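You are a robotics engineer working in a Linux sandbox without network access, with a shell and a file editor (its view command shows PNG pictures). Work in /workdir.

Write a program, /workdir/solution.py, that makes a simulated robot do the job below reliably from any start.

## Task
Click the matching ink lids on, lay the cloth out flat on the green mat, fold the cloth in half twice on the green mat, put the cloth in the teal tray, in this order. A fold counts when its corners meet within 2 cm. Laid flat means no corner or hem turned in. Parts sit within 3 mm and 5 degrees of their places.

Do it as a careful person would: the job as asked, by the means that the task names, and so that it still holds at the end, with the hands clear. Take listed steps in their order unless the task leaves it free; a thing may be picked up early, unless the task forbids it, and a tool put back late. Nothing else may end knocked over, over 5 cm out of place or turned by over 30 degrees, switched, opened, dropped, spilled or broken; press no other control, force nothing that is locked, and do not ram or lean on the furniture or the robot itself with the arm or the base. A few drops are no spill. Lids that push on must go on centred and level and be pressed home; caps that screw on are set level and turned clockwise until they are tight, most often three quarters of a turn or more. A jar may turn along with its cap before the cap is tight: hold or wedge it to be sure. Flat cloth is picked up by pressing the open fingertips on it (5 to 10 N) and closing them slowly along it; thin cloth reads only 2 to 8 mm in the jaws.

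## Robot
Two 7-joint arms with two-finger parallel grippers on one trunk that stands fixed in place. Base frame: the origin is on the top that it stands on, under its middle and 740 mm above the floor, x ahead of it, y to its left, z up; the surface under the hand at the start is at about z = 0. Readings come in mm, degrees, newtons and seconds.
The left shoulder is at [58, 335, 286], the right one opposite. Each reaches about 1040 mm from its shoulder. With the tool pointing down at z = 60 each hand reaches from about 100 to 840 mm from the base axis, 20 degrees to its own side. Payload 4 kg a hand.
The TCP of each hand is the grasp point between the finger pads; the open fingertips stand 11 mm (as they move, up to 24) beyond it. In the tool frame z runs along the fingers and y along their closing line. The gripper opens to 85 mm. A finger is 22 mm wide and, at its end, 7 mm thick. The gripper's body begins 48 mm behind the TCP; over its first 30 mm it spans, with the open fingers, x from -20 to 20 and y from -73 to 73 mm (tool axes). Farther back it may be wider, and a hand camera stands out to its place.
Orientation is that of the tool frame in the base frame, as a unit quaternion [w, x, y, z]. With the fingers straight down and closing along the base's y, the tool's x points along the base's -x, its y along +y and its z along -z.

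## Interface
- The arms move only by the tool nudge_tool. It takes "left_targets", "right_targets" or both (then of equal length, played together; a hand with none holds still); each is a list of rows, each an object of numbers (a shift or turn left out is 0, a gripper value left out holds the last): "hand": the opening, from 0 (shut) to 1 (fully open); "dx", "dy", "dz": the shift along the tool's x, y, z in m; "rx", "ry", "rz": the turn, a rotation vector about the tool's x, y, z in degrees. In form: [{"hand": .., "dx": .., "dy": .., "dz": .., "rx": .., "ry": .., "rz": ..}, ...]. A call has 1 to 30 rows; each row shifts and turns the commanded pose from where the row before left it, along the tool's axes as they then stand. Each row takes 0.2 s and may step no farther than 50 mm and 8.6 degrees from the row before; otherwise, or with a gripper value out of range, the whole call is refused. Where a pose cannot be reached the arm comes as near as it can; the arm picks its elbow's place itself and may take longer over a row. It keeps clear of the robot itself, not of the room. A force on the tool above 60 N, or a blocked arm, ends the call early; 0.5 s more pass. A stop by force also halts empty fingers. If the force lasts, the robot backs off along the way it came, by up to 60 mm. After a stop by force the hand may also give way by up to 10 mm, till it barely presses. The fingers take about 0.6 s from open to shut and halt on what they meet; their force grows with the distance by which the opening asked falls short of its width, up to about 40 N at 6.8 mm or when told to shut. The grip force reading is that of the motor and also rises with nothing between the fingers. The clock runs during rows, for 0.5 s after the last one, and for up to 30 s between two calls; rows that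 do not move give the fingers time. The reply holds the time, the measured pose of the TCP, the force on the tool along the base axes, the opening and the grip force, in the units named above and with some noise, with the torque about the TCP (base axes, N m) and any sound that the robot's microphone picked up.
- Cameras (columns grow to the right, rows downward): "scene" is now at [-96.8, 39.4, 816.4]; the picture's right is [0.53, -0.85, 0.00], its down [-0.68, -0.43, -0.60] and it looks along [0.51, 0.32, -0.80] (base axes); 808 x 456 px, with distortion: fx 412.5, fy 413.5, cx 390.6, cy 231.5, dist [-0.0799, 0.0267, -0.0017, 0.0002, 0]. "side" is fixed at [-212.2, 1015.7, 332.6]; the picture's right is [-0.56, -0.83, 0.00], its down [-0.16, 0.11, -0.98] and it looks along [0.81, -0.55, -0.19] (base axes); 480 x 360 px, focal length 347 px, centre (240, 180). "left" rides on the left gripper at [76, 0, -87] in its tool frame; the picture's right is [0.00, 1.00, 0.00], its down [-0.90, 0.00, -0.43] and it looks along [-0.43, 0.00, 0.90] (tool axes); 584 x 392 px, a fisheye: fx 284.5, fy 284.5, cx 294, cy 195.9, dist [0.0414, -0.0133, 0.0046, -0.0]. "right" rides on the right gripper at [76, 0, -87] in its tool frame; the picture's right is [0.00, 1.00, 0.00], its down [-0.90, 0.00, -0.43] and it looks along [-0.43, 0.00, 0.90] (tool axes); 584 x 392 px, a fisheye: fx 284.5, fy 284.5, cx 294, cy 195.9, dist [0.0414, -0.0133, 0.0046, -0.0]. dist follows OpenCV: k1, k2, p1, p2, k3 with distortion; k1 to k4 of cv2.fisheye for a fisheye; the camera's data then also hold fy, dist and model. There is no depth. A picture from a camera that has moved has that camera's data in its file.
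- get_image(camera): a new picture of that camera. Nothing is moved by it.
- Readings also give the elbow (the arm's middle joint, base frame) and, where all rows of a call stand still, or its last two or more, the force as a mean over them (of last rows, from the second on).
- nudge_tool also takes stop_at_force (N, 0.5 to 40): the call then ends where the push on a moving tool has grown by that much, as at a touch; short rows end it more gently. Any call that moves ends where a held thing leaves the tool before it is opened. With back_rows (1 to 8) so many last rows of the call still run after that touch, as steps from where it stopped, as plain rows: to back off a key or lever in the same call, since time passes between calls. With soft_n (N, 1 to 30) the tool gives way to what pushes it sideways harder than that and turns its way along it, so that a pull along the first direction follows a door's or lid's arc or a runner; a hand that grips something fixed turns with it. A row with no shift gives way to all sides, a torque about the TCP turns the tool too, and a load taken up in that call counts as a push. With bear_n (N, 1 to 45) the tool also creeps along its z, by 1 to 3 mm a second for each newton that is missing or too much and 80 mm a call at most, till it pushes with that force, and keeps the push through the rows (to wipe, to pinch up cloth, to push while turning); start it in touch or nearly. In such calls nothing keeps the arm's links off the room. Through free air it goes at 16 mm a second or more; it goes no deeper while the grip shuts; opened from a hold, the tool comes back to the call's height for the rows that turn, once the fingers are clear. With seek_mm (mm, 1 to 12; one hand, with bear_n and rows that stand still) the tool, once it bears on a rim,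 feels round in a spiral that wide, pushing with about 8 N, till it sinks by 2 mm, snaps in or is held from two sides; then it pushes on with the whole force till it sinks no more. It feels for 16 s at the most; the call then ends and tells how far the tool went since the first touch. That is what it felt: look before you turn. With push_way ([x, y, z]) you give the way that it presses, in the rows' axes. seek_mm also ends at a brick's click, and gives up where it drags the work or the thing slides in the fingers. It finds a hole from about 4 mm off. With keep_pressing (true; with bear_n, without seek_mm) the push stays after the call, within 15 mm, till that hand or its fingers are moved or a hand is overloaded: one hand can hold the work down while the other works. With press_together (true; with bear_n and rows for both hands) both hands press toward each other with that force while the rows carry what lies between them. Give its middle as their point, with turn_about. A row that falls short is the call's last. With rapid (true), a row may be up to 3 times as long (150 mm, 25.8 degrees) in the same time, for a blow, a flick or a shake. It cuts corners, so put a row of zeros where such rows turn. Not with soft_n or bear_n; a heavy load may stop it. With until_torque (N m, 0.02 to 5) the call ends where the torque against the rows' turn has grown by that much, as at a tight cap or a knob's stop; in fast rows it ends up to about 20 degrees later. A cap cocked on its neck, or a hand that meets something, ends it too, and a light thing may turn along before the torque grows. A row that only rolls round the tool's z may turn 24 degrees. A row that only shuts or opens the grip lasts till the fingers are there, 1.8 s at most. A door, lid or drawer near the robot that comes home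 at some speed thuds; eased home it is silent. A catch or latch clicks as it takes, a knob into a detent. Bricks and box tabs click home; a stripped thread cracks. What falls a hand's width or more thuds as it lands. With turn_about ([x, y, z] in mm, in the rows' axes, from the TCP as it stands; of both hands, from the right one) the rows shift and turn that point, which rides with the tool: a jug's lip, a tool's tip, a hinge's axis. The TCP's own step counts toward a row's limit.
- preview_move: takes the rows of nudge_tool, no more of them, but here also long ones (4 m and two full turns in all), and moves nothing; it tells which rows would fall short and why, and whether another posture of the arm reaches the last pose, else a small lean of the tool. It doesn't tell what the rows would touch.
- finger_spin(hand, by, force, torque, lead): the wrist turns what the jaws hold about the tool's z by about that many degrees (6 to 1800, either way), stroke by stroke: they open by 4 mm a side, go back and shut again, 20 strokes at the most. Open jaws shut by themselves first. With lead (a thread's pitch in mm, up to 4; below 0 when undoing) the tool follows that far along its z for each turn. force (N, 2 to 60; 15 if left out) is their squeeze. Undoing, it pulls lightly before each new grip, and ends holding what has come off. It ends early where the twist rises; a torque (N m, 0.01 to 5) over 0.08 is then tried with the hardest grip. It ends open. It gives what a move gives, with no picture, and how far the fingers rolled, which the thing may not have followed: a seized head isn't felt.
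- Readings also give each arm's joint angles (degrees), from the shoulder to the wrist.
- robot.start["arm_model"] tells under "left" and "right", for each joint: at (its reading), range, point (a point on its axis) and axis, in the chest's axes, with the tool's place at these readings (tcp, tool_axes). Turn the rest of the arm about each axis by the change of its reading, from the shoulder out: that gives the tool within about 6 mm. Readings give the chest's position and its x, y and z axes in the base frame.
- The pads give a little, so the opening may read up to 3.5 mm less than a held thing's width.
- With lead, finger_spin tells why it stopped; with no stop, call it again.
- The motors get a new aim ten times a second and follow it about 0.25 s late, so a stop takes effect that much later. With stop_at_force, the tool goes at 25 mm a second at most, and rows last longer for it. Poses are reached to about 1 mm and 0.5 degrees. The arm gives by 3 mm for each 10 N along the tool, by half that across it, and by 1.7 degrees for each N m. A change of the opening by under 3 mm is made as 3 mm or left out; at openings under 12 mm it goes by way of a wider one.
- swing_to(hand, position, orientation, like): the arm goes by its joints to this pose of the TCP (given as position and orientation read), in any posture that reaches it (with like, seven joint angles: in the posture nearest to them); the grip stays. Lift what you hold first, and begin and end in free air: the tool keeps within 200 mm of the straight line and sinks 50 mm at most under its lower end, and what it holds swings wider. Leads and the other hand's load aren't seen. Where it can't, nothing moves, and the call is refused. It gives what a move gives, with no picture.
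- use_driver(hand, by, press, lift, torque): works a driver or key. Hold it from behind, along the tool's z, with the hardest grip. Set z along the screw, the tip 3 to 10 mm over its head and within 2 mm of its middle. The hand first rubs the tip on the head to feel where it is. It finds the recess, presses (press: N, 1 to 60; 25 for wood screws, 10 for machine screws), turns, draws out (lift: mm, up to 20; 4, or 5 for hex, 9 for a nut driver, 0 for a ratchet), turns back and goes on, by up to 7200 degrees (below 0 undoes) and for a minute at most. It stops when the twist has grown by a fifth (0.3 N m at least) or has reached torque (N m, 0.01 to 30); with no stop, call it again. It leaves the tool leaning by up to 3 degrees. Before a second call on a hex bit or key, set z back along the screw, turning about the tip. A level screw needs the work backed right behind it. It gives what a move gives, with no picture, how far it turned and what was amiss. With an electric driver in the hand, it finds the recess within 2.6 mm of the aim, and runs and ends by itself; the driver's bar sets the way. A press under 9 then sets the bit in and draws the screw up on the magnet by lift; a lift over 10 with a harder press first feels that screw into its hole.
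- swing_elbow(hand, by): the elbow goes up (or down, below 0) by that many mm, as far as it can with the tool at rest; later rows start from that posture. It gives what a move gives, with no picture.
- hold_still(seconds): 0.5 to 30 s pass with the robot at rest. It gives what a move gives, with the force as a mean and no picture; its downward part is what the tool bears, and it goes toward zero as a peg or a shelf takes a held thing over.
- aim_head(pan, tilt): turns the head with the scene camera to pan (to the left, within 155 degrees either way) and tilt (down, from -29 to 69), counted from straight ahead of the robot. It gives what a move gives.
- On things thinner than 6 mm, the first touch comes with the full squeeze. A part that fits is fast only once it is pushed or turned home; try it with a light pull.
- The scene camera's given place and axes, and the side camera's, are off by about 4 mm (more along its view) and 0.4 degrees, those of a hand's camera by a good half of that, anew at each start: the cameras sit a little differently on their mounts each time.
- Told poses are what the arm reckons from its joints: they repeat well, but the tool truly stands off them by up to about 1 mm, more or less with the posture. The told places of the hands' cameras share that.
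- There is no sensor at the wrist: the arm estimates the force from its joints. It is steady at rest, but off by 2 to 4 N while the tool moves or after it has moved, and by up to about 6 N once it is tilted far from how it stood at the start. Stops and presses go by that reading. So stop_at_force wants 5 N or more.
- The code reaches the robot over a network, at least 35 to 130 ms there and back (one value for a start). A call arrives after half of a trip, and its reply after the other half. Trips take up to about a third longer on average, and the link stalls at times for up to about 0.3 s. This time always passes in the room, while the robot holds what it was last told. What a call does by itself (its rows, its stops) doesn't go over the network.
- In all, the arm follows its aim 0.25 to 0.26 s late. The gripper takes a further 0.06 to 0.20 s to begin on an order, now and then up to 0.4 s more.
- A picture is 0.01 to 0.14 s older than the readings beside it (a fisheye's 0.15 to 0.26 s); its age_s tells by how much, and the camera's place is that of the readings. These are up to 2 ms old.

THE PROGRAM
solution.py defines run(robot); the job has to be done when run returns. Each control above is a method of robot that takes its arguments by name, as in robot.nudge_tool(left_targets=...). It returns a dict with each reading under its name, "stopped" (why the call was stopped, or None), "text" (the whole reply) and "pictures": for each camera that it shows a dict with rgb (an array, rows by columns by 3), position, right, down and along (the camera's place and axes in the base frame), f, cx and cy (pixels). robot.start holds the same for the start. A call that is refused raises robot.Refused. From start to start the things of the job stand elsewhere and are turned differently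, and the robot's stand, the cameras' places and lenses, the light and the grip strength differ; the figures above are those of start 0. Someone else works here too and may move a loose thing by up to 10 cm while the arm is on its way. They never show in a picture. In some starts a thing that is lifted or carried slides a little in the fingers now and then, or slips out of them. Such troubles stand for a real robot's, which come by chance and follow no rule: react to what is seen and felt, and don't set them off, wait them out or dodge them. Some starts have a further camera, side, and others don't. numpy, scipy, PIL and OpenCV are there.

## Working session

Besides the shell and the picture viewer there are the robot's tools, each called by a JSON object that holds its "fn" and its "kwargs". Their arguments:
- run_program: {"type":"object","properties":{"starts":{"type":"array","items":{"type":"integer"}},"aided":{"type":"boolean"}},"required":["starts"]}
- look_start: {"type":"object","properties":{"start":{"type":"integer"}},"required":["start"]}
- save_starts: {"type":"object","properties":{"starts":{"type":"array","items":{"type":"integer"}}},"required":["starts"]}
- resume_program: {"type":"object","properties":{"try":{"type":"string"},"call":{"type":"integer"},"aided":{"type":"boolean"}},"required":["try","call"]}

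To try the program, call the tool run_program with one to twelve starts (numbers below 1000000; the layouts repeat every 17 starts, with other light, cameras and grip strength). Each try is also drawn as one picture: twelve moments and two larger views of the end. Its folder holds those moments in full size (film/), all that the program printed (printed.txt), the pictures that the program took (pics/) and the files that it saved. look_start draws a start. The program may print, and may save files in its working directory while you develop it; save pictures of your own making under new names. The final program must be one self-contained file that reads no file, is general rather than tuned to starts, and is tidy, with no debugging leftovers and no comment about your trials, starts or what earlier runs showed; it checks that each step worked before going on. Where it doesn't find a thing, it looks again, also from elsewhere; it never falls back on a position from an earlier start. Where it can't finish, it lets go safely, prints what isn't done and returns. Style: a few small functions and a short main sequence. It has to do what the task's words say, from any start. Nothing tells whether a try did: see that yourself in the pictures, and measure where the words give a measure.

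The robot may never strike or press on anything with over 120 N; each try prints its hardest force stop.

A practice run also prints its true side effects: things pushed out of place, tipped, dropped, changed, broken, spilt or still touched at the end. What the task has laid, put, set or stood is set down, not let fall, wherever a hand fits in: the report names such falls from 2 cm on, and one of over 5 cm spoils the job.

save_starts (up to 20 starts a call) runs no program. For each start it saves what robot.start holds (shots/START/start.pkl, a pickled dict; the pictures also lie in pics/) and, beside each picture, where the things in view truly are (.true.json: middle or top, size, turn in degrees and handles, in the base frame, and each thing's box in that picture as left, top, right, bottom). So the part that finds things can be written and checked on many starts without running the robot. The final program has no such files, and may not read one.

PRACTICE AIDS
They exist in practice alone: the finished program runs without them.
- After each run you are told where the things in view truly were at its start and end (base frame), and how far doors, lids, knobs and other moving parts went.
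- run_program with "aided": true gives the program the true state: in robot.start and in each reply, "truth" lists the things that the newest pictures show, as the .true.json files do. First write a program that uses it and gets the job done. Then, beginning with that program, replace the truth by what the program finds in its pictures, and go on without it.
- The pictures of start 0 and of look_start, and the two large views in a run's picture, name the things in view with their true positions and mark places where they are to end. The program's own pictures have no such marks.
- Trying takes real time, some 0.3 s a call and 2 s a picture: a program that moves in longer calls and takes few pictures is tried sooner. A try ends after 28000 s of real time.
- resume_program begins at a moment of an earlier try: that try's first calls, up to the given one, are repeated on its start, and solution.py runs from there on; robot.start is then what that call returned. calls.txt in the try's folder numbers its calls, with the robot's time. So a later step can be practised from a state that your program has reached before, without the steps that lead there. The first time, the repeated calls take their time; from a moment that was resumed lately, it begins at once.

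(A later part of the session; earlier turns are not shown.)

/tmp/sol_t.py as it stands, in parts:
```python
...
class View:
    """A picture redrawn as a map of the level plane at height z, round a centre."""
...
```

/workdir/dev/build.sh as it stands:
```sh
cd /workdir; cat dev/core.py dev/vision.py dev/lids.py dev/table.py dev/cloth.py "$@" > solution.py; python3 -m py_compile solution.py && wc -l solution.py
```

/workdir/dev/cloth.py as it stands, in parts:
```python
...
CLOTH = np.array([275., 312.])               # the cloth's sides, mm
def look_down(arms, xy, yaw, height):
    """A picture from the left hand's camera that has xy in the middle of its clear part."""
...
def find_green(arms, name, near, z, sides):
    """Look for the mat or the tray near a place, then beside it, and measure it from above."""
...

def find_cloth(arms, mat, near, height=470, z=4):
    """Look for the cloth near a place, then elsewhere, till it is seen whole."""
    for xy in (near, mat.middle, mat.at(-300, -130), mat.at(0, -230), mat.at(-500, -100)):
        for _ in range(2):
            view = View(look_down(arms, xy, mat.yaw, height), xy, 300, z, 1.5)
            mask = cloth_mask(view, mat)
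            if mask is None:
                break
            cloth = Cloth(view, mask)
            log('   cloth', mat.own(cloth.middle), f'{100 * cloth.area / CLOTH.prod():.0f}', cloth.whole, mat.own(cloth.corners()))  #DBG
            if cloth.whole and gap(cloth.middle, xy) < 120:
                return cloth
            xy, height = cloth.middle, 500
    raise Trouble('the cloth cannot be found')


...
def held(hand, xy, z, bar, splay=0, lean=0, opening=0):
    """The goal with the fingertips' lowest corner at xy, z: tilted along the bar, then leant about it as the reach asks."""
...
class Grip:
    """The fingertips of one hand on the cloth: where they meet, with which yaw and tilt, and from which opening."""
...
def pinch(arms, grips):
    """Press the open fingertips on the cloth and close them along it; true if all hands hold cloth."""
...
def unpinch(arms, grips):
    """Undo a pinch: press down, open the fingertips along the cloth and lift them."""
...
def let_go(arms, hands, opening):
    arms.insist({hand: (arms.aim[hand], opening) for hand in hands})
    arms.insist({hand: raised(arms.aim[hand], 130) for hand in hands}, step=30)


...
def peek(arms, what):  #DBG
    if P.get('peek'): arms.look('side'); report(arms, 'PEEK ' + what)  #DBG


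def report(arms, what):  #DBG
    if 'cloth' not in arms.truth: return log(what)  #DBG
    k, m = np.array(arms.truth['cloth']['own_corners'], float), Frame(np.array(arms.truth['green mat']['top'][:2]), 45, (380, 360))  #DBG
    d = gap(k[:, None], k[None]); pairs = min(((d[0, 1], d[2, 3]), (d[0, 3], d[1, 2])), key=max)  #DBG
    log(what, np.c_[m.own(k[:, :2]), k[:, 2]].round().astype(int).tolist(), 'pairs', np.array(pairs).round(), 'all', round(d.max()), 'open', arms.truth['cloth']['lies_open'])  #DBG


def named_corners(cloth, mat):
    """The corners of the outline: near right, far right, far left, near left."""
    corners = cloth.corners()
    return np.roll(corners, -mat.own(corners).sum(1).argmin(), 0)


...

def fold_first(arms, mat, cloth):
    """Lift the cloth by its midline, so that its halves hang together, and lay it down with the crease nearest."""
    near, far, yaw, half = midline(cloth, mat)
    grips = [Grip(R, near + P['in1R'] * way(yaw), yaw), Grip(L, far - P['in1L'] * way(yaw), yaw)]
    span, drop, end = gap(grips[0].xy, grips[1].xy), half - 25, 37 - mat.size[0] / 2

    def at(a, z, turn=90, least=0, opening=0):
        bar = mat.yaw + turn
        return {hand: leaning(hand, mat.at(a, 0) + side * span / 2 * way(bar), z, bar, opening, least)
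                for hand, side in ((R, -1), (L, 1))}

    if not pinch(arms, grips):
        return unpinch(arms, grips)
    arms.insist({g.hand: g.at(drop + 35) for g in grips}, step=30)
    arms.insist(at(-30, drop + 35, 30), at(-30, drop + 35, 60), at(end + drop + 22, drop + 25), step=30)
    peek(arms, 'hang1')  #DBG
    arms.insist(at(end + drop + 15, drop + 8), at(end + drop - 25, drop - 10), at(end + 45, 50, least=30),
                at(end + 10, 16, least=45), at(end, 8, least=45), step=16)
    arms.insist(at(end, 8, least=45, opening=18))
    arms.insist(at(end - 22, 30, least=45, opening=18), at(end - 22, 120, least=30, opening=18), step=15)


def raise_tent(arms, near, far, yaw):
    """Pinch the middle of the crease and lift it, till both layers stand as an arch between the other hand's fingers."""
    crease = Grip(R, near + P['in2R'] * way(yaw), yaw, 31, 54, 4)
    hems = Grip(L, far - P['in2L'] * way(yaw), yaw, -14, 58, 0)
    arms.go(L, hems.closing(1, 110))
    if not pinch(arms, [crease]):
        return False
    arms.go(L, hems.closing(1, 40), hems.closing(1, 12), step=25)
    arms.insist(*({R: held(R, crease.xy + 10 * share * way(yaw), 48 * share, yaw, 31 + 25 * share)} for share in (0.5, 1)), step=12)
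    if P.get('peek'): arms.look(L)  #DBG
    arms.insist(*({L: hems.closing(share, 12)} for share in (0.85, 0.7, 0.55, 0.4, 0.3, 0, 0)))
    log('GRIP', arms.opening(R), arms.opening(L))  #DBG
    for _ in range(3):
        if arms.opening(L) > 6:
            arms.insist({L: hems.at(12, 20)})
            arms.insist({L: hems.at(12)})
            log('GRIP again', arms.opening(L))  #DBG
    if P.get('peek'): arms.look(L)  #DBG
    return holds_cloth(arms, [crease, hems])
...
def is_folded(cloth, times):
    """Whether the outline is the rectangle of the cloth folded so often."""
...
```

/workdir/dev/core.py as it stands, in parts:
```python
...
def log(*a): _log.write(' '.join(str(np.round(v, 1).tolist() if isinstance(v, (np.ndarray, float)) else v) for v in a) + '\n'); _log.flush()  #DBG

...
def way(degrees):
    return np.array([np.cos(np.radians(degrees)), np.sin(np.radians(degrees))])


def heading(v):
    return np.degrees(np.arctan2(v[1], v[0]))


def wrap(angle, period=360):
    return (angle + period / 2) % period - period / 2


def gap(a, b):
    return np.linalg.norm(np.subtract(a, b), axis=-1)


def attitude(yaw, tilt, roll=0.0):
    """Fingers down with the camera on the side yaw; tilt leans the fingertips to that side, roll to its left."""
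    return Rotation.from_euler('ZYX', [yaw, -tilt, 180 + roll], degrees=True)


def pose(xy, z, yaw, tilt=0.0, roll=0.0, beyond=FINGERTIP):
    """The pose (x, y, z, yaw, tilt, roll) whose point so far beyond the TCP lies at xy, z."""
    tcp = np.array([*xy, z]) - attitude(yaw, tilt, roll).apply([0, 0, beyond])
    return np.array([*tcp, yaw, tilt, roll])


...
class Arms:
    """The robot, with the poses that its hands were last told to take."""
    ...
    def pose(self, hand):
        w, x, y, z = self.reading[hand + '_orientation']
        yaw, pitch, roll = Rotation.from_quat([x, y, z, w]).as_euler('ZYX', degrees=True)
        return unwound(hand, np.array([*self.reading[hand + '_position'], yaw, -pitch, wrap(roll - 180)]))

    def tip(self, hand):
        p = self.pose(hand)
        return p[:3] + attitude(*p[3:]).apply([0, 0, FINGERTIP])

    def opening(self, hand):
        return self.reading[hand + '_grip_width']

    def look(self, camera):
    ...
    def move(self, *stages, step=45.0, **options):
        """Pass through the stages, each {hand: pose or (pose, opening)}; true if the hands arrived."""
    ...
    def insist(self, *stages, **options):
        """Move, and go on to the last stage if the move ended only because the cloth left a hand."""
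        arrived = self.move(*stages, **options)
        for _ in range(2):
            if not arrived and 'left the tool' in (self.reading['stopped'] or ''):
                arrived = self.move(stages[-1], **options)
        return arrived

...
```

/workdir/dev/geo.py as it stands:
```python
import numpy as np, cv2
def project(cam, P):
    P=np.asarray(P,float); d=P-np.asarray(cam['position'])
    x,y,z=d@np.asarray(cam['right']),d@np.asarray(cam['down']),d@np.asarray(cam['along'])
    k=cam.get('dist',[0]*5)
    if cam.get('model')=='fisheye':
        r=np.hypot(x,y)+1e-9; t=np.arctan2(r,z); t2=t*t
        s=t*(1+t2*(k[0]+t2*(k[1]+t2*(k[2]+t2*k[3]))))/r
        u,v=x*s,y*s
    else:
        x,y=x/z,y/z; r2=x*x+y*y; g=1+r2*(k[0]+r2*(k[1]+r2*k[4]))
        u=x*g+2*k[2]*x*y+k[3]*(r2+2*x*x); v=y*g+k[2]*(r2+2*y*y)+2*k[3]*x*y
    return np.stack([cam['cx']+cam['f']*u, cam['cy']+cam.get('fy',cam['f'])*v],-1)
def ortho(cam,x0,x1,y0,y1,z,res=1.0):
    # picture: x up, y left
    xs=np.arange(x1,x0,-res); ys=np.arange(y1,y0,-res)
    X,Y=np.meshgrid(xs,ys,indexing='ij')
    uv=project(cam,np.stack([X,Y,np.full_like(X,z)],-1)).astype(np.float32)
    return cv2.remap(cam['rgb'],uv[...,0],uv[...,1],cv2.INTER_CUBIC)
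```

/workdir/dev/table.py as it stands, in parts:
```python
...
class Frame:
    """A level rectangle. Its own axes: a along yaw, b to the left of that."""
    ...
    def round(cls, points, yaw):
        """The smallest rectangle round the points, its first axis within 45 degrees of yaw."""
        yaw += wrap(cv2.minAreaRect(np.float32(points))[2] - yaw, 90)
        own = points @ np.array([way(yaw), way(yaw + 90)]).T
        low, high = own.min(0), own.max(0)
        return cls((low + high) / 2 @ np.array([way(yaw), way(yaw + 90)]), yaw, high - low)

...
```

View /tmp/a.png

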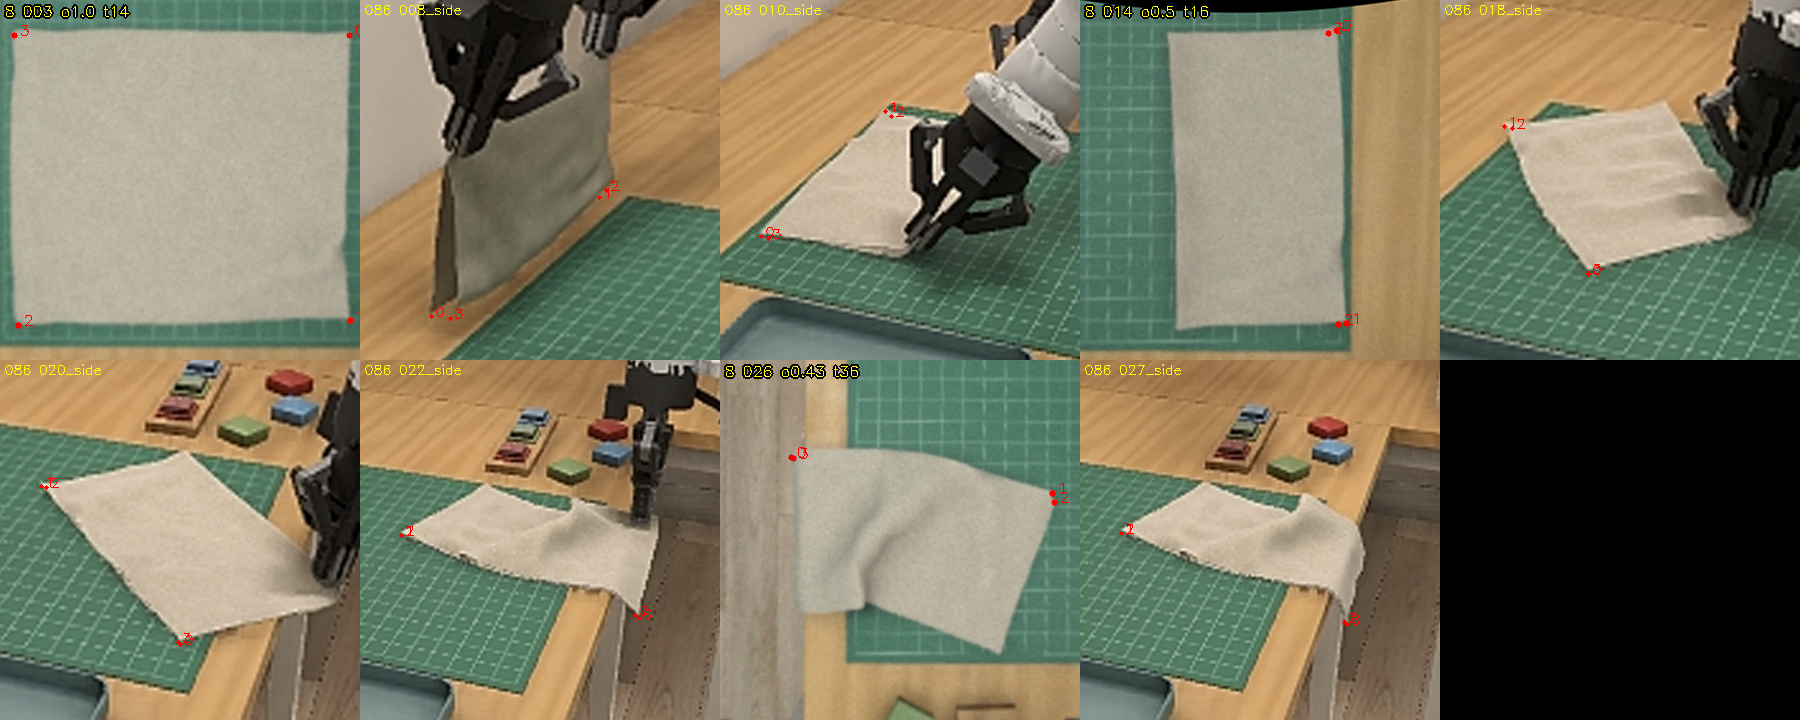

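```bash
cd /workdir; grep -n "" runs/086*/calls.txt | sed -n '54,60p' | cut -c1-100; cat > dev/w6.py <<'E'


P = dict(peek=True, in1R=20, in1L=14)
def take_crease(arms, xy, bar):
    at = lambda z, opening: {L: held(L, xy, z, bar, 0, 15, opening)}
    arms.move(*(at(z, 44) for z in (110, 40, 5)), step=25)
    arms.insist(*(at(z, opening) for z, opening in ((5, 36), (5, 28), (6, 20), (7, 0), (7, 0))))
    log('GRIP', arms.opening(L))  #DBG
    return arms.opening(L) > 1

def tow_to_edge(arms, mat, strip, edge):
    own = strip.size / 2 - (22, 8)
    hitch, turn = strip.at(*own), mat.yaw + 90 - strip.yaw
    ahead = heading(hitch - strip.middle)
    length = np.linalg.norm(own) + strip.size @ strip.size / 12 / np.linalg.norm(own)
    swing = lambda t, radius: length * (way(ahead + t) - way(ahead)) + radius * (way(ahead + t - 90) - way(ahead - 90))
    radius = np.interp(edge + 4, [mat.own(hitch + swing(turn, r))[1] for r in (0, 400)], (0, 400))
    log('NOTE', radius, length, mat.own(hitch + swing(turn, radius)))
    at = lambda t, z=10, opening=0, back=0: {L: held(L, hitch + swing(t, radius) + back * way(strip.yaw + t + 90), z, strip.yaw + t, 0, 15, opening)}
    take_crease(arms, hitch, strip.yaw)
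    ts = np.linspace(0, turn, 13)
    arms.insist(*map(at, ts[:7]), step=25); peek(arms, 'tow1')
    arms.insist(*map(at, ts[7:]), step=25); peek(arms, 'tow2')
    arms.insist(at(turn, 10, 20))
    arms.insist(at(turn, 40, 20, 10), at(turn, 120, 20), step=15)

def run(robot):
    arms = Arms(robot); arms.look('scene')
    mat = Frame(np.array(arms.truth['green mat']['top'][:2]), 45, (380, 360))
    strip = find_cloth(arms, mat, mat.at(-30, -80), 400, 6)
    report(arms, 'STAGE STRIP'); is_folded(strip, 1)
    tow_to_edge(arms, mat, Frame.round(strip.outline, mat.yaw), 220)
    look_down(arms, mat.at(-60, 130), mat.yaw, 400)
    report(arms, 'STAGE TOWED'); arms.look('side')
E
bash dev/build.sh dev/w6.py
```

```text
54:54 136.3 s nudge_tool
55:55 138.4 s nudge_tool
56:56 142.8 s nudge_tool
57:57 142.9 s get_image
58:58 146.9 s nudge_tool
59:59 148.7 s nudge_tool
60:60 151.2 s nudge_tool
1149 solution.py
```

{"fn": "resume_program", "kwargs": {"try": "086_start8", "call": 56, "aided": true}}

```text
start 8: the program ran to its end; ended at 163 s after 14 calls; force stops 0; side effects: none; picture: runs/087_start8/film.png
truly, at the start (base frame, mm): ink pad block middle [417.0, 302.0, 13.0], turned -133.0 degrees; red ink pad lid middle [298.0, 323.0, 8.0], turned 101.0 degrees; green ink pad lid middle [417.0, 412.0, 8.0], turned 107.0 degrees; blue ink pad lid middle [339.0, 392.0, 8.0], turned -154.0 degrees; cloth middle [592.0, 162.0, 18.0], its own corners [[632.0, 98.0, 1.0], [537.0, 74.0, 1.0], [471.0, 209.0, 1.0], [685.0, 295.0, 20.0]], 32% lying open; green mat top [677.0, 500.0, 2.0], turned -135.0 degrees; cloth tray top [893.0, 745.0, 4.0], turned -135.0 degrees
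truly, at the end (base frame, mm): ink pad block middle [417.0, 302.0, 13.0], turned -133.0 degrees; red ink pad lid middle [298.0, 323.0, 8.0], turned 101.0 degrees; green ink pad lid middle [417.0, 412.0, 8.0], turned 107.0 degrees; blue ink pad lid middle [339.0, 392.0, 8.0], turned -154.0 degrees; cloth middle [555.0, 522.0, 3.0], its own corners [[507.0, 672.0, -5.0], [704.0, 482.0, 9.0], [702.0, 474.0, 5.0], [509.0, 669.0, -5.0]], 51% lying open; green mat top [677.0, 500.0, 2.0], turned -135.0 degrees; cloth tray top [893.0, 745.0, 4.0], turned -135.0 degrees
```

```bash
cd /workdir; python3 dev/seq.py 360 087; tail -3 runs/087*/calls.txt
```

```text
STAGE STRIP [[116,-164,5],[-158,-173,10],[-161,-166,5],[114,-158,3]] pairs [7.0,8.0] all 276 open 0.5
NOTE 131.0 201.6 [-143.5,224.0]
GRIP 2.0
PEEK tow1 [[141,64,5],[-48,-136,9],[-56,-134,4],[137,62,3]] pairs [5.0,9.0] all 279 open 0.5
PEEK tow2 [[2,243,-5],[6,-32,9],[-1,-36,5],[1,238,-5]] pairs [4.0,9.0] all 279 open 0.5
STAGE TOWED [[1,242,-5],[6,-32,9],[-1,-36,5],[1,238,-5]] pairs [4.0,9.0] all 278 open 0.5
68 162.8 s nudge_tool
69 162.9 s get_image
70 162.9 s get_image
```

View /tmp/a.png

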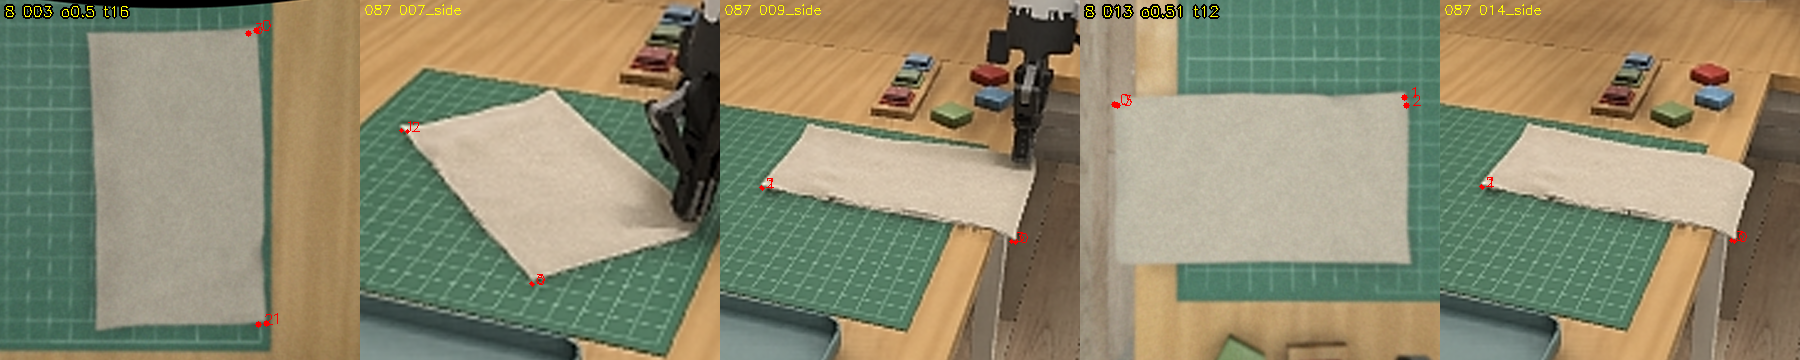

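```bash
cd /workdir; python3 - <<'E'
s=open('dev/cloth.py').read()
i=s.index('def named_corners')
s=s[:i]+'''def fold_first(arms, mat, cloth):
    """Lift the cloth by its midline, so that its halves hang together, and lay it down with the crease on the left."""
    flat = Frame.round(cloth.outline, mat.yaw)
    corners = cloth.corners()
    near, far = corners[np.argsort(flat.own(corners)[:, 0])].reshape(2, 2, 2).mean(1)
    grips = [Grip(R, near + P['in1R'] * way(flat.yaw), flat.yaw, 38), Grip(L, far - P['in1L'] * way(flat.yaw), flat.yaw, 10)]
    drop, hem = flat.size[1] / 2 - 27, 32 - mat.size[1] / 2
    at = lambda b, z, lean=0, opening=0: {g.hand: held(g.hand, mat.at(mat.own(g.xy)[0], b), z, mat.yaw, g.tilt, lean, opening) for g in grips}
    if not pinch(arms, grips):
        return unpinch(arms, grips)
    arms.insist({g.hand: g.at(drop + 35) for g in grips}, at(hem - 22, drop + 25), step=30)
    peek(arms, 'hang1')  #DBG
    arms.insist(at(hem - 15, drop + 8), at(hem + 25, drop - 10, 10), at(hem + drop - 45, 50, 25),
                at(hem + drop - 10, 16, 35), at(hem + drop, 8, 35), step=16)
    arms.insist(at(hem + drop, 8, 35, 18))
    arms.insist(at(hem + drop + 18, 30, 35, 18), at(hem + drop + 18, 120, 10, 18), step=15)


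def on_crease(xy, z, bar, opening=0):
    """The goal for the left hand at a crease that runs along bar, with the cloth to its right."""
    return {L: held(L, xy, z, bar, 0, 15, opening)}


def take_crease(arms, xy, bar):
    """Close the fingertips on a crease, just above the mat, so that they hold all layers."""
    arms.move(*(on_crease(xy, z, bar, 44) for z in (110, 40, 5)), step=25)
    arms.insist(*(on_crease(xy, z, bar, opening) for z, opening in ((5, 36), (5, 28), (6, 20), (7, 0), (7, 0))))
    log('GRIP', arms.opening(L))  #DBG
    return arms.opening(L) > 1


def tow(arms, mat, frame, hitch, turn, b, z):
    """Draw the lying cloth round a bend, like a trailer, till the place that is held is at b; returns that place."""
    arm, ahead, inward = gap(hitch, frame.middle), heading(hitch - frame.middle), np.sign(turn) * 90
    length = arm + frame.size @ frame.size / 12 / arm
    place = lambda t, radius: hitch + length * (way(ahead + t) - way(ahead)) - radius * (way(ahead + t + inward) - way(ahead + inward))
    radius = np.interp(b, [mat.own(place(turn, r))[1] for r in (20, 400)], (20, 400))
    log('NOTE tow', radius, length, mat.own(place(turn, radius)))  #DBG
    arms.insist(*(on_crease(place(t, radius), z, frame.yaw + t) for t in np.linspace(0, turn, 13)), step=25)
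    return place(turn, radius)


def tow_to_edge(arms, mat, strip, edge):
    """Turn the strip across the mat, so that its left end juts over the table's edge."""
    hitch, bar = strip.at(*strip.size / 2 - (22, 8)), mat.yaw + 90
    if take_crease(arms, hitch, strip.yaw):
        hitch = tow(arms, mat, strip, hitch, bar - strip.yaw, edge + 6, 10)
        arms.insist(on_crease(hitch, 10, bar, 20))
        arms.insist(on_crease(hitch + 10 * way(bar + 90), 40, bar, 20), step=15)
    let_go(arms, [L], 20)


def edgewise(xy, z, bar, lean, opening=0):
    """The goal for the left hand with the middle of its fingertips at xy, z, leant so far to the left of bar."""
    yaw, pitch, roll = (Rotation.from_rotvec(np.r_[way(bar), 0] * -lean, degrees=True) * attitude(bar, 15)).as_euler('ZYX', degrees=True)
    return {L: (pose(xy, z, yaw, -pitch, wrap(roll - 180)), opening)}


def fold_second(arms, mat, strip, length, edge):
    """Take both layers of the jutting end by their faces and turn it over like a page."""
    out = way(strip.yaw + 90)
    right = strip.at(strip.size[0] / 2 - 62, -strip.size[1] / 2)
    along = lambda b: right + out * (b - mat.own(right)[1]) / (out @ mat.axes[1])
    at = lambda b, z=0, opening=38, lean=85: edgewise(along(b), z, strip.yaw, lean, opening)
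    arms.move(at(edge + 55, 150, lean=40), at(edge + 50, 40), at(edge + 45), at(edge + 14))
    arms.move(at(edge - 12), step=2, stop_at_force=6)
    touched = mat.own(arms.tip(L)[:2])[1]
    log('NOTE touch', touched, edge, arms.reading[L + '_force'], arms.reading['stopped'])  #DBG
    start = along(touched + 6)
    right = right + (touched + P['tipoff'] - edge) * out
    depth = length - gap(start, right)
    goal = right + (0.8 * depth + 4) * out
    arms.insist(at(touched + 6), *(at(touched + 6, 0, opening) for opening in (25, 15, 0, 0)))
    log('GRIP', arms.opening(L), 'depth', depth)  #DBG
    if arms.opening(L) < 1:
        arms.move(at(edge + 50), at(edge + 55, 150, lean=40))
        return
    page = lambda t: edgewise(goal + (start - goal) * (1 + np.cos(np.pi * t)) / 2, 18 * t + 0.37 * length * np.sin(np.pi * t), strip.yaw, 85 - 130 * t)
    arms.insist(*map(page, np.linspace(0, 1, 13)[1:]), step=18)
    arms.insist(edgewise(goal, 18, strip.yaw, -45, 18))
    arms.insist(edgewise(goal - 25 * out, 22, strip.yaw, -45, 18), edgewise(goal - 30 * out, 120, strip.yaw, -30, 18), step=15)


def is_folded(cloth, times):
    """Whether the outline is the rectangle of the cloth folded so often."""
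    corners = cloth.corners()
    sides = gap(corners, np.roll(corners, 1, 0))
    sizes = [size / (2, times) for size in (CLOTH, CLOTH[::-1])]
    off = min((sides - np.tile(np.roll(size, i), 2) for size in sizes for i in (0, 1)), key=lambda d: np.abs(d).max())
    bent = max(abs(cv2.pointPolygonTest(np.float32(corners), tuple(map(float, xy)), True)) for xy in cloth.outline[::3])
    log('VERDICT', times, sides, off, bent, gap(corners[0], corners[2]) - gap(corners[1], corners[3]), cloth.area / CLOTH.prod() * 100)  #DBG
    return np.abs(off).max() < 25 and bent < 20


# ---------------------------------------------------------------- into the tray

def slide_into_tray(arms, mat, tray, packet):
    """Take the packet by its second crease and draw it, lying, over the rim like a sledge."""
    nose, bar = packet.at(0, packet.size[1] / 2 - 8), tray.yaw - 90
    if not take_crease(arms, nose, packet.yaw):
        return let_go(arms, [L], 44)
    tow(arms, mat, packet, nose, bar - packet.yaw, mat.own(tray.middle)[1], 18)
    at = lambda a, z, opening=0: on_crease(tray.at(a, 0), z, bar, opening)
    arms.insist(at(-170, 30), at(-140, 48), step=20)
    peek(arms, 'rim')  #DBG
    arms.insist(at(-40, 48), at(15, 35), at(38, 16), step=15)
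    arms.insist(at(38, 16, 20))
    arms.insist(at(50, 35, 20), at(45, 100, 20), step=12)
'''
s=s.replace('''def find_cloth(''','''def find_edge(arms, mat):
    """How far to the left of the mat's middle the table ends: where the wood's colour stops."""
    view = View(look_down(arms, mat.at(60, 130), mat.yaw, 400), mat.at(60, 220), 200, 0)
    across = mat.size[1] / 2 + np.arange(8, 120)
    colour = np.median(view.at(view.blueness - view.redness, [[mat.at(a, b) for a in range(0, 140, 5)] for b in across]), axis=1)
    return across[np.argmax(colour[6:] - colour[:-6]) + 3]


def find_cloth(''')
open('dev/cloth.py','w').write(s)
E
cat > dev/w7.py <<'E'


P = dict(peek=True, in1R=20, in1L=14, tipoff=0)
def run(robot):
    arms = Arms(robot); arms.look('scene')
    mat = find_green(arms, 'mat', way(45) * 850, 2, (300, 460))
    tray = find_green(arms, 'tray', mat.at(300, 0), 26, (170, 270))
    edge = find_edge(arms, mat)
    cloth = find_cloth(arms, mat, mat.at(-30, -80), 400, 6)
    report(arms, 'STAGE STRIP'); is_folded(cloth, 1)
    strip = Frame.round(cloth.outline, mat.yaw)
    tow_to_edge(arms, mat, strip, edge)
    cloth = find_cloth(arms, mat, mat.at(-70, 90), 400, 6)
    report(arms, 'STAGE TOWED')
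    fold_second(arms, mat, Frame.round(cloth.outline, mat.yaw), strip.size[0], edge)
    cloth = find_cloth(arms, mat, mat.at(-70, 40), 330, 8)
    report(arms, 'STAGE PACKET'); is_folded(cloth, 2)
    slide_into_tray(arms, mat, tray, Frame.round(cloth.outline, mat.yaw))
    look_down(arms, tray.middle, mat.yaw, 400)
    report(arms, 'STAGE TRAY'); arms.look('side')
E
bash dev/build.sh dev/w7.py
```

```text
1139 solution.py
```

{"fn": "resume_program", "kwargs": {"try": "086_start8", "call": 56, "aided": true}}

```text
start 8: the program ran to its end; ended at 215 s after 42 calls; force stops 0; side effects: none; picture: runs/088_start8/film.png
truly, at the start (base frame, mm): ink pad block middle [417.0, 302.0, 13.0], turned -133.0 degrees; red ink pad lid middle [298.0, 323.0, 8.0], turned 101.0 degrees; green ink pad lid middle [417.0, 412.0, 8.0], turned 107.0 degrees; blue ink pad lid middle [339.0, 392.0, 8.0], turned -154.0 degrees; cloth middle [592.0, 162.0, 18.0], its own corners [[632.0, 98.0, 1.0], [537.0, 74.0, 1.0], [471.0, 209.0, 1.0], [685.0, 295.0, 20.0]], 32% lying open; green mat top [677.0, 500.0, 2.0], turned -135.0 degrees; cloth tray top [893.0, 745.0, 4.0], turned -135.0 degrees
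truly, at the end (base frame, mm): ink pad block middle [417.0, 302.0, 13.0], turned -133.0 degrees; red ink pad lid middle [298.0, 323.0, 8.0], turned 101.0 degrees; green ink pad lid middle [417.0, 412.0, 8.0], turned 107.0 degrees; blue ink pad lid middle [339.0, 392.0, 8.0], turned -154.0 degrees; cloth middle [898.0, 744.0, 8.0], its own corners [[892.0, 640.0, 8.0], [907.0, 648.0, 7.0], [905.0, 652.0, 5.0], [901.0, 645.0, 10.0]], 26% lying open; green mat top [677.0, 500.0, 2.0], turned -135.0 degrees; cloth tray top [893.0, 745.0, 4.0], turned -135.0 degrees; teal tray middle [893.0, 745.0, 13.0], turned -135.0 degrees
```

```bash
cd /workdir; python3 dev/seq.py 300 088; grep VERDICT runs/088*/log.txt; grep -A3 -B3 "NOTE touch" runs/088*/log.txt | cut -c1-260
```

```text
STAGE STRIP [[116,-164,5],[-158,-173,10],[-161,-166,5],[114,-158,3]] pairs [7.0,8.0] all 276 open 0.5
GRIP 2.0
NOTE tow 132.2 202.1 [-149.1,228.2]
STAGE TOWED [[2,244,-6],[7,-30,9],[0,-34,5],[1,240,-6]] pairs [4.0,9.0] all 278 open 0.5
[24] t=1 ["stopped in row 10 (left hand): the force on the tool changed by as much as was asked; the commanded pose now lies on the row's line, as far along as the tool got"]

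   resync left [-7.5, 8.4, -0.6, -0.2, 0.0, -0.3]
NOTE touch 221.4 222.2 [0.1,0.3,2.8] stopped in row 10 (left hand): the force on the tool changed by as much as was asked; the commanded pose now lies on the row's line,as far along as the tool got
GRIP 2.3 depth 16.9
STAGE PACKET [[0,-61,3],[6,-30,3],[1,-33,3],[5,-46,6]] pairs [16.0,6.0] all 31 open 0.3
GRIP 3.5
NOTE tow 62.3 129.3 [111.5,19.1]
PEEK rim [[77,-53,6],[94,-59,4],[93,-52,3],[93,-59,7]] pairs [17.0,7.0] all 18 open 0.2
STAGE TRAY [[251,-53,8],[267,-58,7],[269,-54,5],[261,-56,10]] pairs [10.0,5.0] all 18 open 0.3
VERDICT 1 [159.2, 272.7, 158.1, 275.8] [3.2, -2.3, 2.1, 0.8] 3.7 -1.4 51.8
VERDICT 2 [142.3, 141.2, 150.0, 159.1] [4.8, -14.8, 12.5, 3.1] 7.4 1.6 27.4
[23] t=177.3 l n=14 p=[455.2, 640.1, 1.4, 59.7, 1.4, -85.3] F=[-0.9, -0.6, 2.6] w=38.2 gf=0.1 
[24] t=179.9 l n=14 p=[464.2, 630.8, 1.4, 59.7, 1.3, -85.4] F=[0.1, 0.3, 2.8] w=38.2 gf=0.1 ["stopped in row 10 (left hand): the force on the tool changed by as much as was asked; the commanded pose now lies on the row's line, as far along as the tool got"]
   resync left [-7.5, 8.4, -0.6, -0.2, 0.0, -0.3]
NOTE touch 221.4 222.2 [0.1, 0.3, 2.8] stopped in row 10 (left hand): the force on the tool changed by as much as was asked; the commanded pose now lies on the row's line, as far along as the tool got
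[25] t=181.9 l n=5 p=[459.8, 635.0, 3.5, 60.0, 1.6, -85.2] F=[0.6, 2.2, 4.7] w=2.3 gf=45.0 
GRIP 2.3 depth 16.9
[26] t=187.9 l n=27 p=[661.2, 432.6, 36.1, 34.2, 10.9, 46.2] F=[0.2, 0.6, 2.8] w=2.3 gf=44.6 
```

View /tmp/a.png

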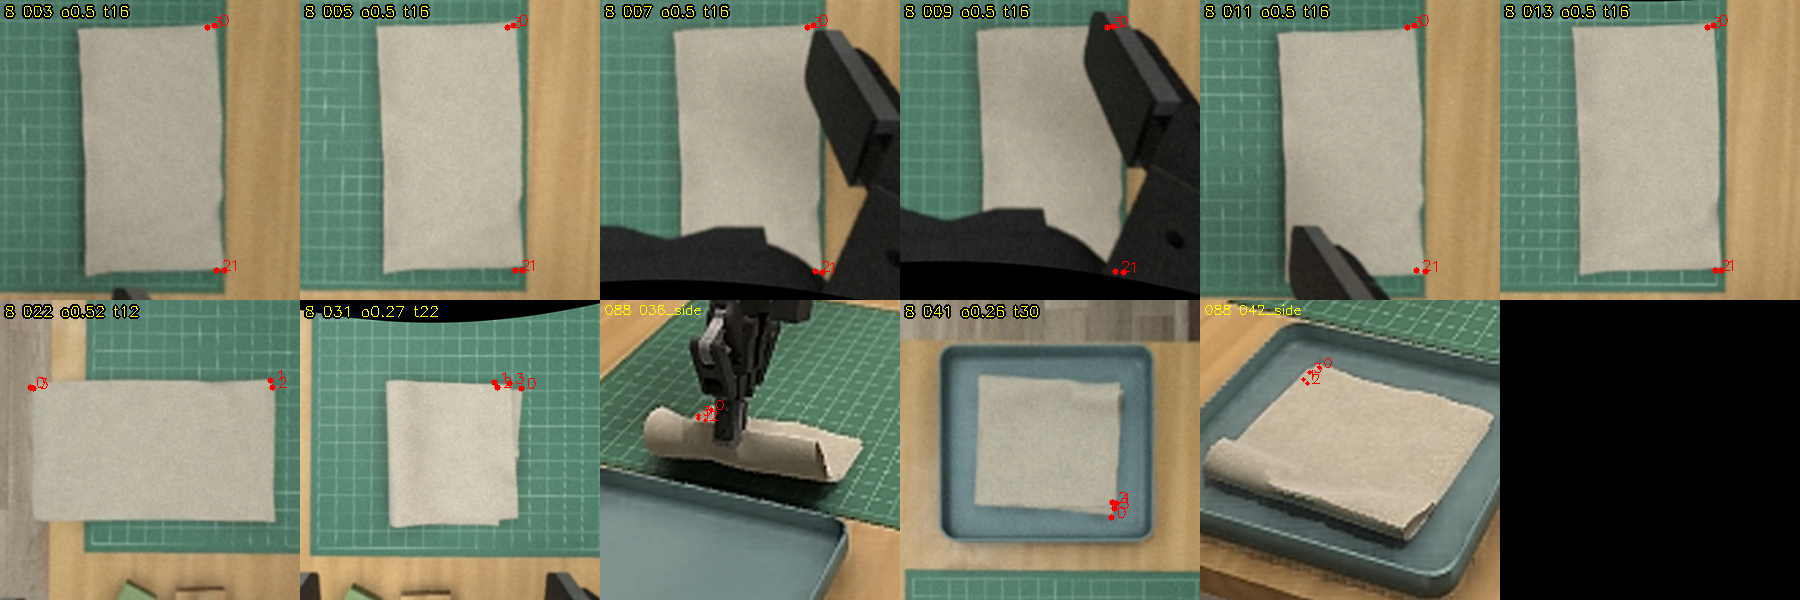

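```bash
cd /workdir; python3 - <<'E'
s=open('dev/cloth.py').read()
s=s.replace('''    arms.insist(edgewise(goal, 18, strip.yaw, -45, 18))
''','''    peek(arms, 'over')  #DBG
    if P.get('peek2'): arms.look(L)  #DBG
    arms.insist(edgewise(goal, 18, strip.yaw, -45, 18))
    peek(arms, 'opened')  #DBG
    if P.get('peek2'): arms.look(L)  #DBG
''')
open('dev/cloth.py','w').write(s)
E
cat > dev/w8.py <<'E'


P = dict(peek=True, peek2=True, in1R=20, in1L=14, tipoff=0)
def run(robot):
    arms = Arms(robot); arms.look('scene')
    mat = Frame(np.array(arms.truth['green mat']['top'][:2]), 45, (380, 360))
    edge = 222.2
    cloth = find_cloth(arms, mat, mat.at(-70, 90), 400, 6)
    report(arms, 'STAGE TOWED')
    fold_second(arms, mat, Frame.round(cloth.outline, mat.yaw), 277, edge)
    cloth = find_cloth(arms, mat, mat.at(-70, 40), 330, 8)
    report(arms, 'STAGE PACKET'); is_folded(cloth, 2); arms.look('side')
E
bash dev/build.sh dev/w8.py; grep "cloth \[" runs/088*/log.txt | cut -c1-200; grep "^\[2[78]\]" runs/088*/log.txt | cut -c1-200
```

```text
1135 solution.py
   cloth [-28.3, -88.3] 52 True [[-162.6, -170.2], [110.0, -162.7], [106.8, -4.7], [-168.9, -11.1]]
   cloth [-77.3, 82.0] 43 True [[-155.9, -34.1], [3.2, -27.7], [-1.1, 197.1], [-155.9, 195.0]]
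   cloth [-79.1, 20.3] 27 True [[-151.7, -52.3], [-10.6, -57.6], [1.1, 92.0], [-158.0, 89.9]]
[27] t=189.0 l n=1 p=[661.2, 432.8, 33.3, 34.1, 10.4, 46.3] F=[-0.2, 1.9, -1.5] w=18.3 gf=0.1 
[28] t=191.4 l n=9 p=[678.9, 414.9, 139.3, 37.2, 13.0, 31.0] F=[-0.4, 0.4, -1.1] w=18.3 gf=0.1 
```

{"fn": "resume_program", "kwargs": {"try": "088_start8", "call": 77, "aided": true}}

```text
start 8: the program ran to its end; ended at 196 s after 17 calls; force stops 0; side effects: none; picture: runs/089_start8/film.png
truly, at the start (base frame, mm): ink pad block middle [417.0, 302.0, 13.0], turned -133.0 degrees; red ink pad lid middle [298.0, 323.0, 8.0], turned 101.0 degrees; green ink pad lid middle [417.0, 412.0, 8.0], turned 107.0 degrees; blue ink pad lid middle [339.0, 392.0, 8.0], turned -154.0 degrees; cloth middle [592.0, 162.0, 18.0], its own corners [[632.0, 98.0, 1.0], [537.0, 74.0, 1.0], [471.0, 209.0, 1.0], [685.0, 295.0, 20.0]], 32% lying open; green mat top [677.0, 500.0, 2.0], turned -135.0 degrees; cloth tray top [893.0, 745.0, 4.0], turned -135.0 degrees
truly, at the end (base frame, mm): ink pad block middle [417.0, 302.0, 13.0], turned -133.0 degrees; red ink pad lid middle [298.0, 323.0, 8.0], turned 101.0 degrees; green ink pad lid middle [417.0, 412.0, 8.0], turned 107.0 degrees; blue ink pad lid middle [339.0, 392.0, 8.0], turned -154.0 degrees; cloth middle [614.0, 464.0, 7.0], its own corners [[719.0, 452.0, 3.0], [703.0, 483.0, 3.0], [701.0, 476.0, 3.0], [714.0, 469.0, 8.0]], 27% lying open; green mat top [677.0, 500.0, 2.0], turned -135.0 degrees; cloth tray top [893.0, 745.0, 4.0], turned -135.0 degrees
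```

```bash
cd /workdir; python3 dev/seq.py 360 089; grep VERDICT runs/089*/log.txt
```

```text
STAGE TOWED [[2,244,-6],[7,-30,9],[0,-34,5],[1,240,-6]] pairs [4.0,9.0] all 278 open 0.5
[5] t=18 ["stopped in row 13 (left hand): the force on the tool changed by as much as was asked; the commanded pose now lies on the row's line, as far along as the tool got"]

   resync left [-7.4, 6.4, 0.5, -0.0, 0.0, 0.0]
NOTE touch 219.9 222.2 [-1.6,2.0,2.8] stopped in row 13 (left hand): the force on the tool changed by as much as was asked; the commanded pose now lies on the row's line,as far along as the tool got
GRIP 2.3 depth 12.6
PEEK over [[-2,-54,25],[6,-30,5],[0,-34,3],[-1,-45,17]] pairs [12.0,8.0] all 32 open 0.3
PEEK opened [[-7,-62,4],[6,-30,4],[0,-34,3],[1,-48,9]] pairs [17.0,7.0] all 35 open 0.3
STAGE PACKET [[-4,-64,3],[6,-30,3],[0,-34,3],[4,-48,8]] pairs [18.0,7.0] all 35 open 0.3
VERDICT 2 [145.5, 135.8, 153.7, 160.2] [8.0, -20.2, 16.2, 4.2] 10.8 6.0 27.8
```

View /tmp/a.png

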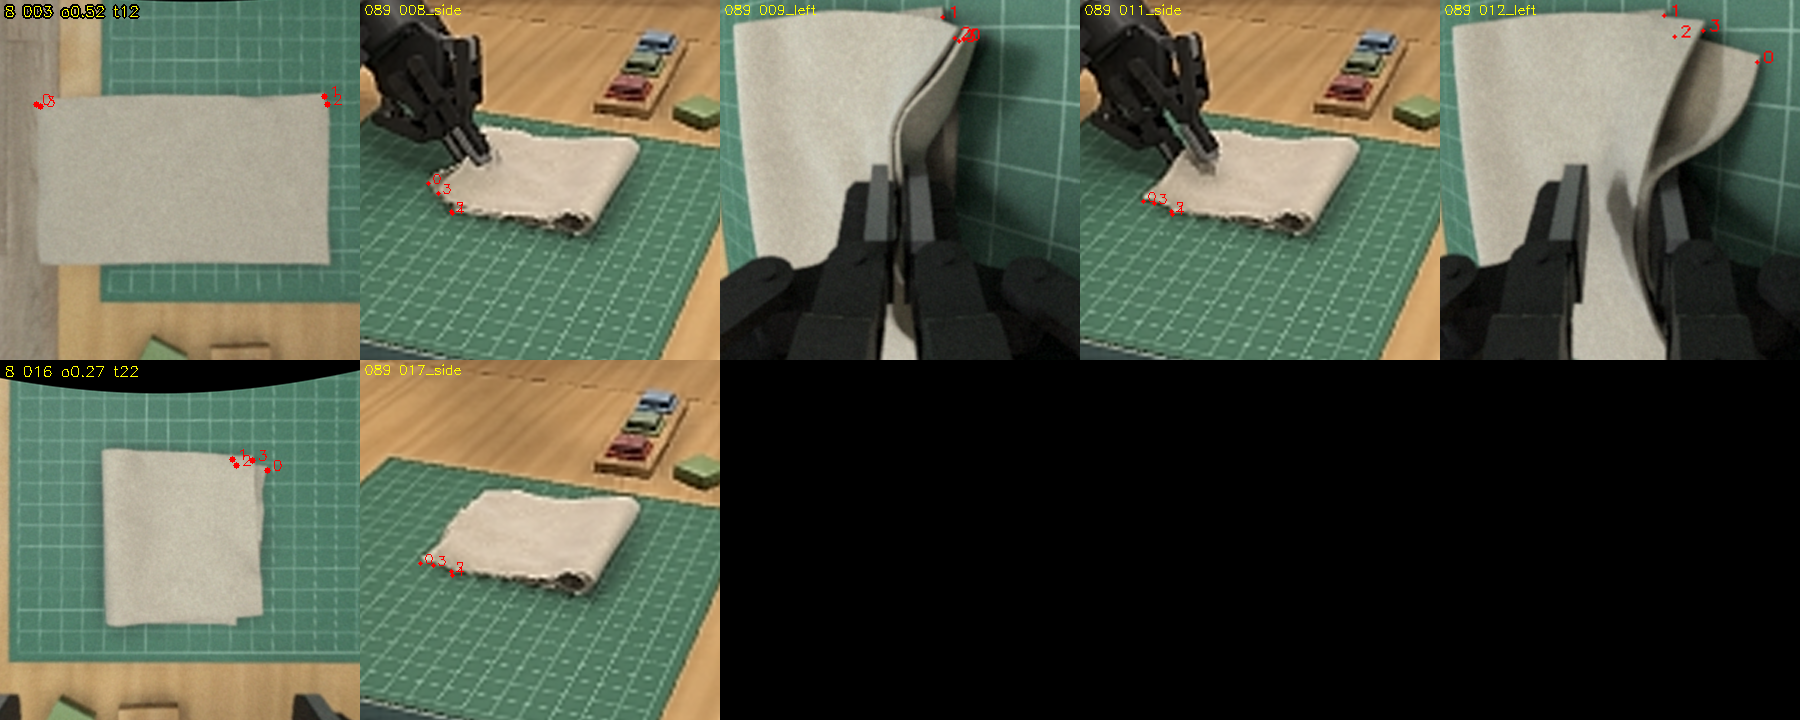

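```bash
cd /workdir; sed -i "s/goal = right + (0.8 \* depth + 4) \* out/goal = right + (depth + P['short']) * out/" dev/cloth.py; sed -i "s/tipoff=0/tipoff=0, short=19/" dev/w8.py; bash dev/build.sh dev/w8.py
```

```text
1135 solution.py
```

{"fn": "resume_program", "kwargs": {"try": "088_start8", "call": 77, "aided": true}}

```text
start 8: the program ran to its end; ended at 196 s after 17 calls; force stops 0; side effects: none; picture: runs/090_start8/film.png
truly, at the start (base frame, mm): ink pad block middle [417.0, 302.0, 13.0], turned -133.0 degrees; red ink pad lid middle [298.0, 323.0, 8.0], turned 101.0 degrees; green ink pad lid middle [417.0, 412.0, 8.0], turned 107.0 degrees; blue ink pad lid middle [339.0, 392.0, 8.0], turned -154.0 degrees; cloth middle [592.0, 162.0, 18.0], its own corners [[632.0, 98.0, 1.0], [537.0, 74.0, 1.0], [471.0, 209.0, 1.0], [685.0, 295.0, 20.0]], 32% lying open; green mat top [677.0, 500.0, 2.0], turned -135.0 degrees; cloth tray top [893.0, 745.0, 4.0], turned -135.0 degrees
truly, at the end (base frame, mm): ink pad block middle [417.0, 302.0, 13.0], turned -133.0 degrees; red ink pad lid middle [298.0, 323.0, 8.0], turned 101.0 degrees; green ink pad lid middle [417.0, 412.0, 8.0], turned 107.0 degrees; blue ink pad lid middle [339.0, 392.0, 8.0], turned -154.0 degrees; cloth middle [608.0, 471.0, 8.0], its own corners [[706.0, 464.0, 6.0], [703.0, 484.0, 5.0], [701.0, 476.0, 3.0], [701.0, 480.0, 9.0]], 26% lying open; green mat top [677.0, 500.0, 2.0], turned -135.0 degrees; cloth tray top [893.0, 745.0, 4.0], turned -135.0 degrees
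```

```bash
cd /workdir; python3 dev/seq.py 300 090 | grep -v "stopped in"; grep VERDICT runs/090*/log.txt; cp /tmp/a.png /tmp/b.png; cat dev/story.py; cat dev/top.py
```

```text
STAGE TOWED [[2,244,-6],[7,-30,9],[0,-34,5],[1,240,-6]] pairs [4.0,9.0] all 278 open 0.5

   resync left [-7.2, 6.7, 0.5, 0.1, -0.1, 0.0]
GRIP 2.3 depth 12.6
PEEK over [[-4,-37,25],[6,-29,6],[0,-34,3],[-2,-28,18]] pairs [12.0,9.0] all 23 open 0.3
PEEK opened [[-8,-45,6],[8,-29,5],[0,-34,3],[0,-31,9]] pairs [17.0,9.0] all 23 open 0.3
STAGE PACKET [[-5,-46,6],[7,-30,5],[0,-34,3],[3,-31,9]] pairs [17.0,8.0] all 20 open 0.3
VERDICT 2 [130.5, 143.7, 146.4, 162.3] [-7.0, -12.3, 8.9, 6.3] 12.4 6.9 26.4
# python3 dev/story.py RUN : short account of each start
import sys,glob,re,ast,numpy as np
for d in sorted(glob.glob(f'runs/{sys.argv[1]}_*'),key=lambda d:int(d.split('start')[1])):
    if len(sys.argv)>2 and d.split('start')[1] not in sys.argv[2].split(','): continue
    out=[];last=None;n=0
    for l in open(d+'/log.txt'):
        m=re.match(r'\[(\d+)\]',l)
        if m: n=m.group(1)
        if l.startswith('PARAM'): P=ast.literal_eval(l[6:]); out.append(' '.join(f'{k}={v if not isinstance(v,list) else str(v[-1]).replace(" ","")}' for k,v in P.items() if k in P.get('show',P))+'\n   ')
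        elif 'picture left' in l and '[[' in l:
            m=re.search(r'(\[\[.*\]\]) (\S+) (\S+)',l); last=np.array(eval(m.group(1)))
        elif l.startswith('   cloth'): out.append(f"{n}:{l.split(']')[1].split()[0]}")
        elif l.startswith('PASS'): out.append('P'+{'[-1.0, 0.0]':'-a','[1.0, 0.0]':'+a','[0.0, 1.0]':'+b','[0.0, -1.0]':'-b'}[re.match(r'PASS (\[.*?\])',l).group(1).replace('-0.0','0.0')])
        elif l.startswith('GRIP'): out.append('g'+'/'.join(re.findall(r'(?:GRIP |\[\(|, \()([\d.]+)',l)))
        elif 'left the tool' in l: out.append('SLIP')
        elif 'leant' in l or 'blocked' in l or '60 N' in l and 'passed' in l: out.append('KNOCK@'+n)
        elif l.startswith('STAGE') or l.startswith('FAILED'):
            out.append(l.strip().replace('STAGE ','\n    ').replace(', ',',').replace('.0',''))
    print(d.split('_')[1],' '.join(out))
import sys, glob, pickle, os, numpy as np, cv2
sys.path.insert(0,'/workdir/dev')
from geo import *
def top(f, half=220, res=0.8, c=None):
    cam,truth,_=pickle.load(open(f,'rb'))
    if c is None:
        if 'cloth' in truth: c=np.array(truth['cloth']['centre'][:2])
        else:
            p,a=np.array(cam['position']),np.array(cam['along']); c=(p-a*p[2]/a[2])[:2]
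    n=int(2*half/res); g=(np.arange(n)-n/2)*res
    A,B=np.meshgrid(-g,-g,indexing='ij')
    P=np.stack([c[0]+(A-B)*.7071,c[1]+(A+B)*.7071,np.full_like(A,3)],-1)
    uv=project(cam,P).astype(np.float32)
    im=cv2.remap(cam['rgb'],uv[...,0],uv[...,1],cv2.INTER_CUBIC)[:,:,::-1].copy()
    if 'cloth' in truth:
        for i,q in enumerate(truth['cloth']['own_corners']):
            o=np.array(cam['position']); q=np.array(q); q=o+(q-o)*(3-o[2])/(q[2]-o[2]+1e-6)
            d=q[:2]-c; a=(d[0]+d[1])*.7071; b=(d[1]-d[0])*.7071
            pt=(int(np.clip(n/2-b/res,-999,2999)),int(np.clip(n/2-a/res,-999,2999)))
            cv2.circle(im,pt,3,(0,0,255),-1); cv2.putText(im,str(i),(pt[0]+5,pt[1]),0,0.5,(0,0,255),1)
        lab=f"{os.path.basename(f)[4:7]} o{truth['cloth']['lies_open']} t{truth['cloth']['top_z']:.0f}"
    else: lab=os.path.basename(f)[4:-4]
    lab=f.split('/')[-2][9:]+' '+lab
    cv2.putText(im,lab,(4,16),0,0.5,(0,0,0),3); cv2.putText(im,lab,(4,16),0,0.5,(0,255,255),1)
    return im
if __name__=='__main__':
    files=[f for p in sys.argv[1].split(',') for f in sorted(glob.glob(p))]
    cols=int(sys.argv[2]) if len(sys.argv)>2 else 3
    res=float(sys.argv[3]) if len(sys.argv)>3 else 0.9
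    ims=[top(f,res=res) for f in files]
    cols=min(cols,len(ims))
    while len(ims)%cols: ims.append(ims[0]*0)
    cv2.imwrite('/tmp/a.png',np.vstack([np.hstack(ims[i:i+cols]) for i in range(0,len(ims),cols)]))
```

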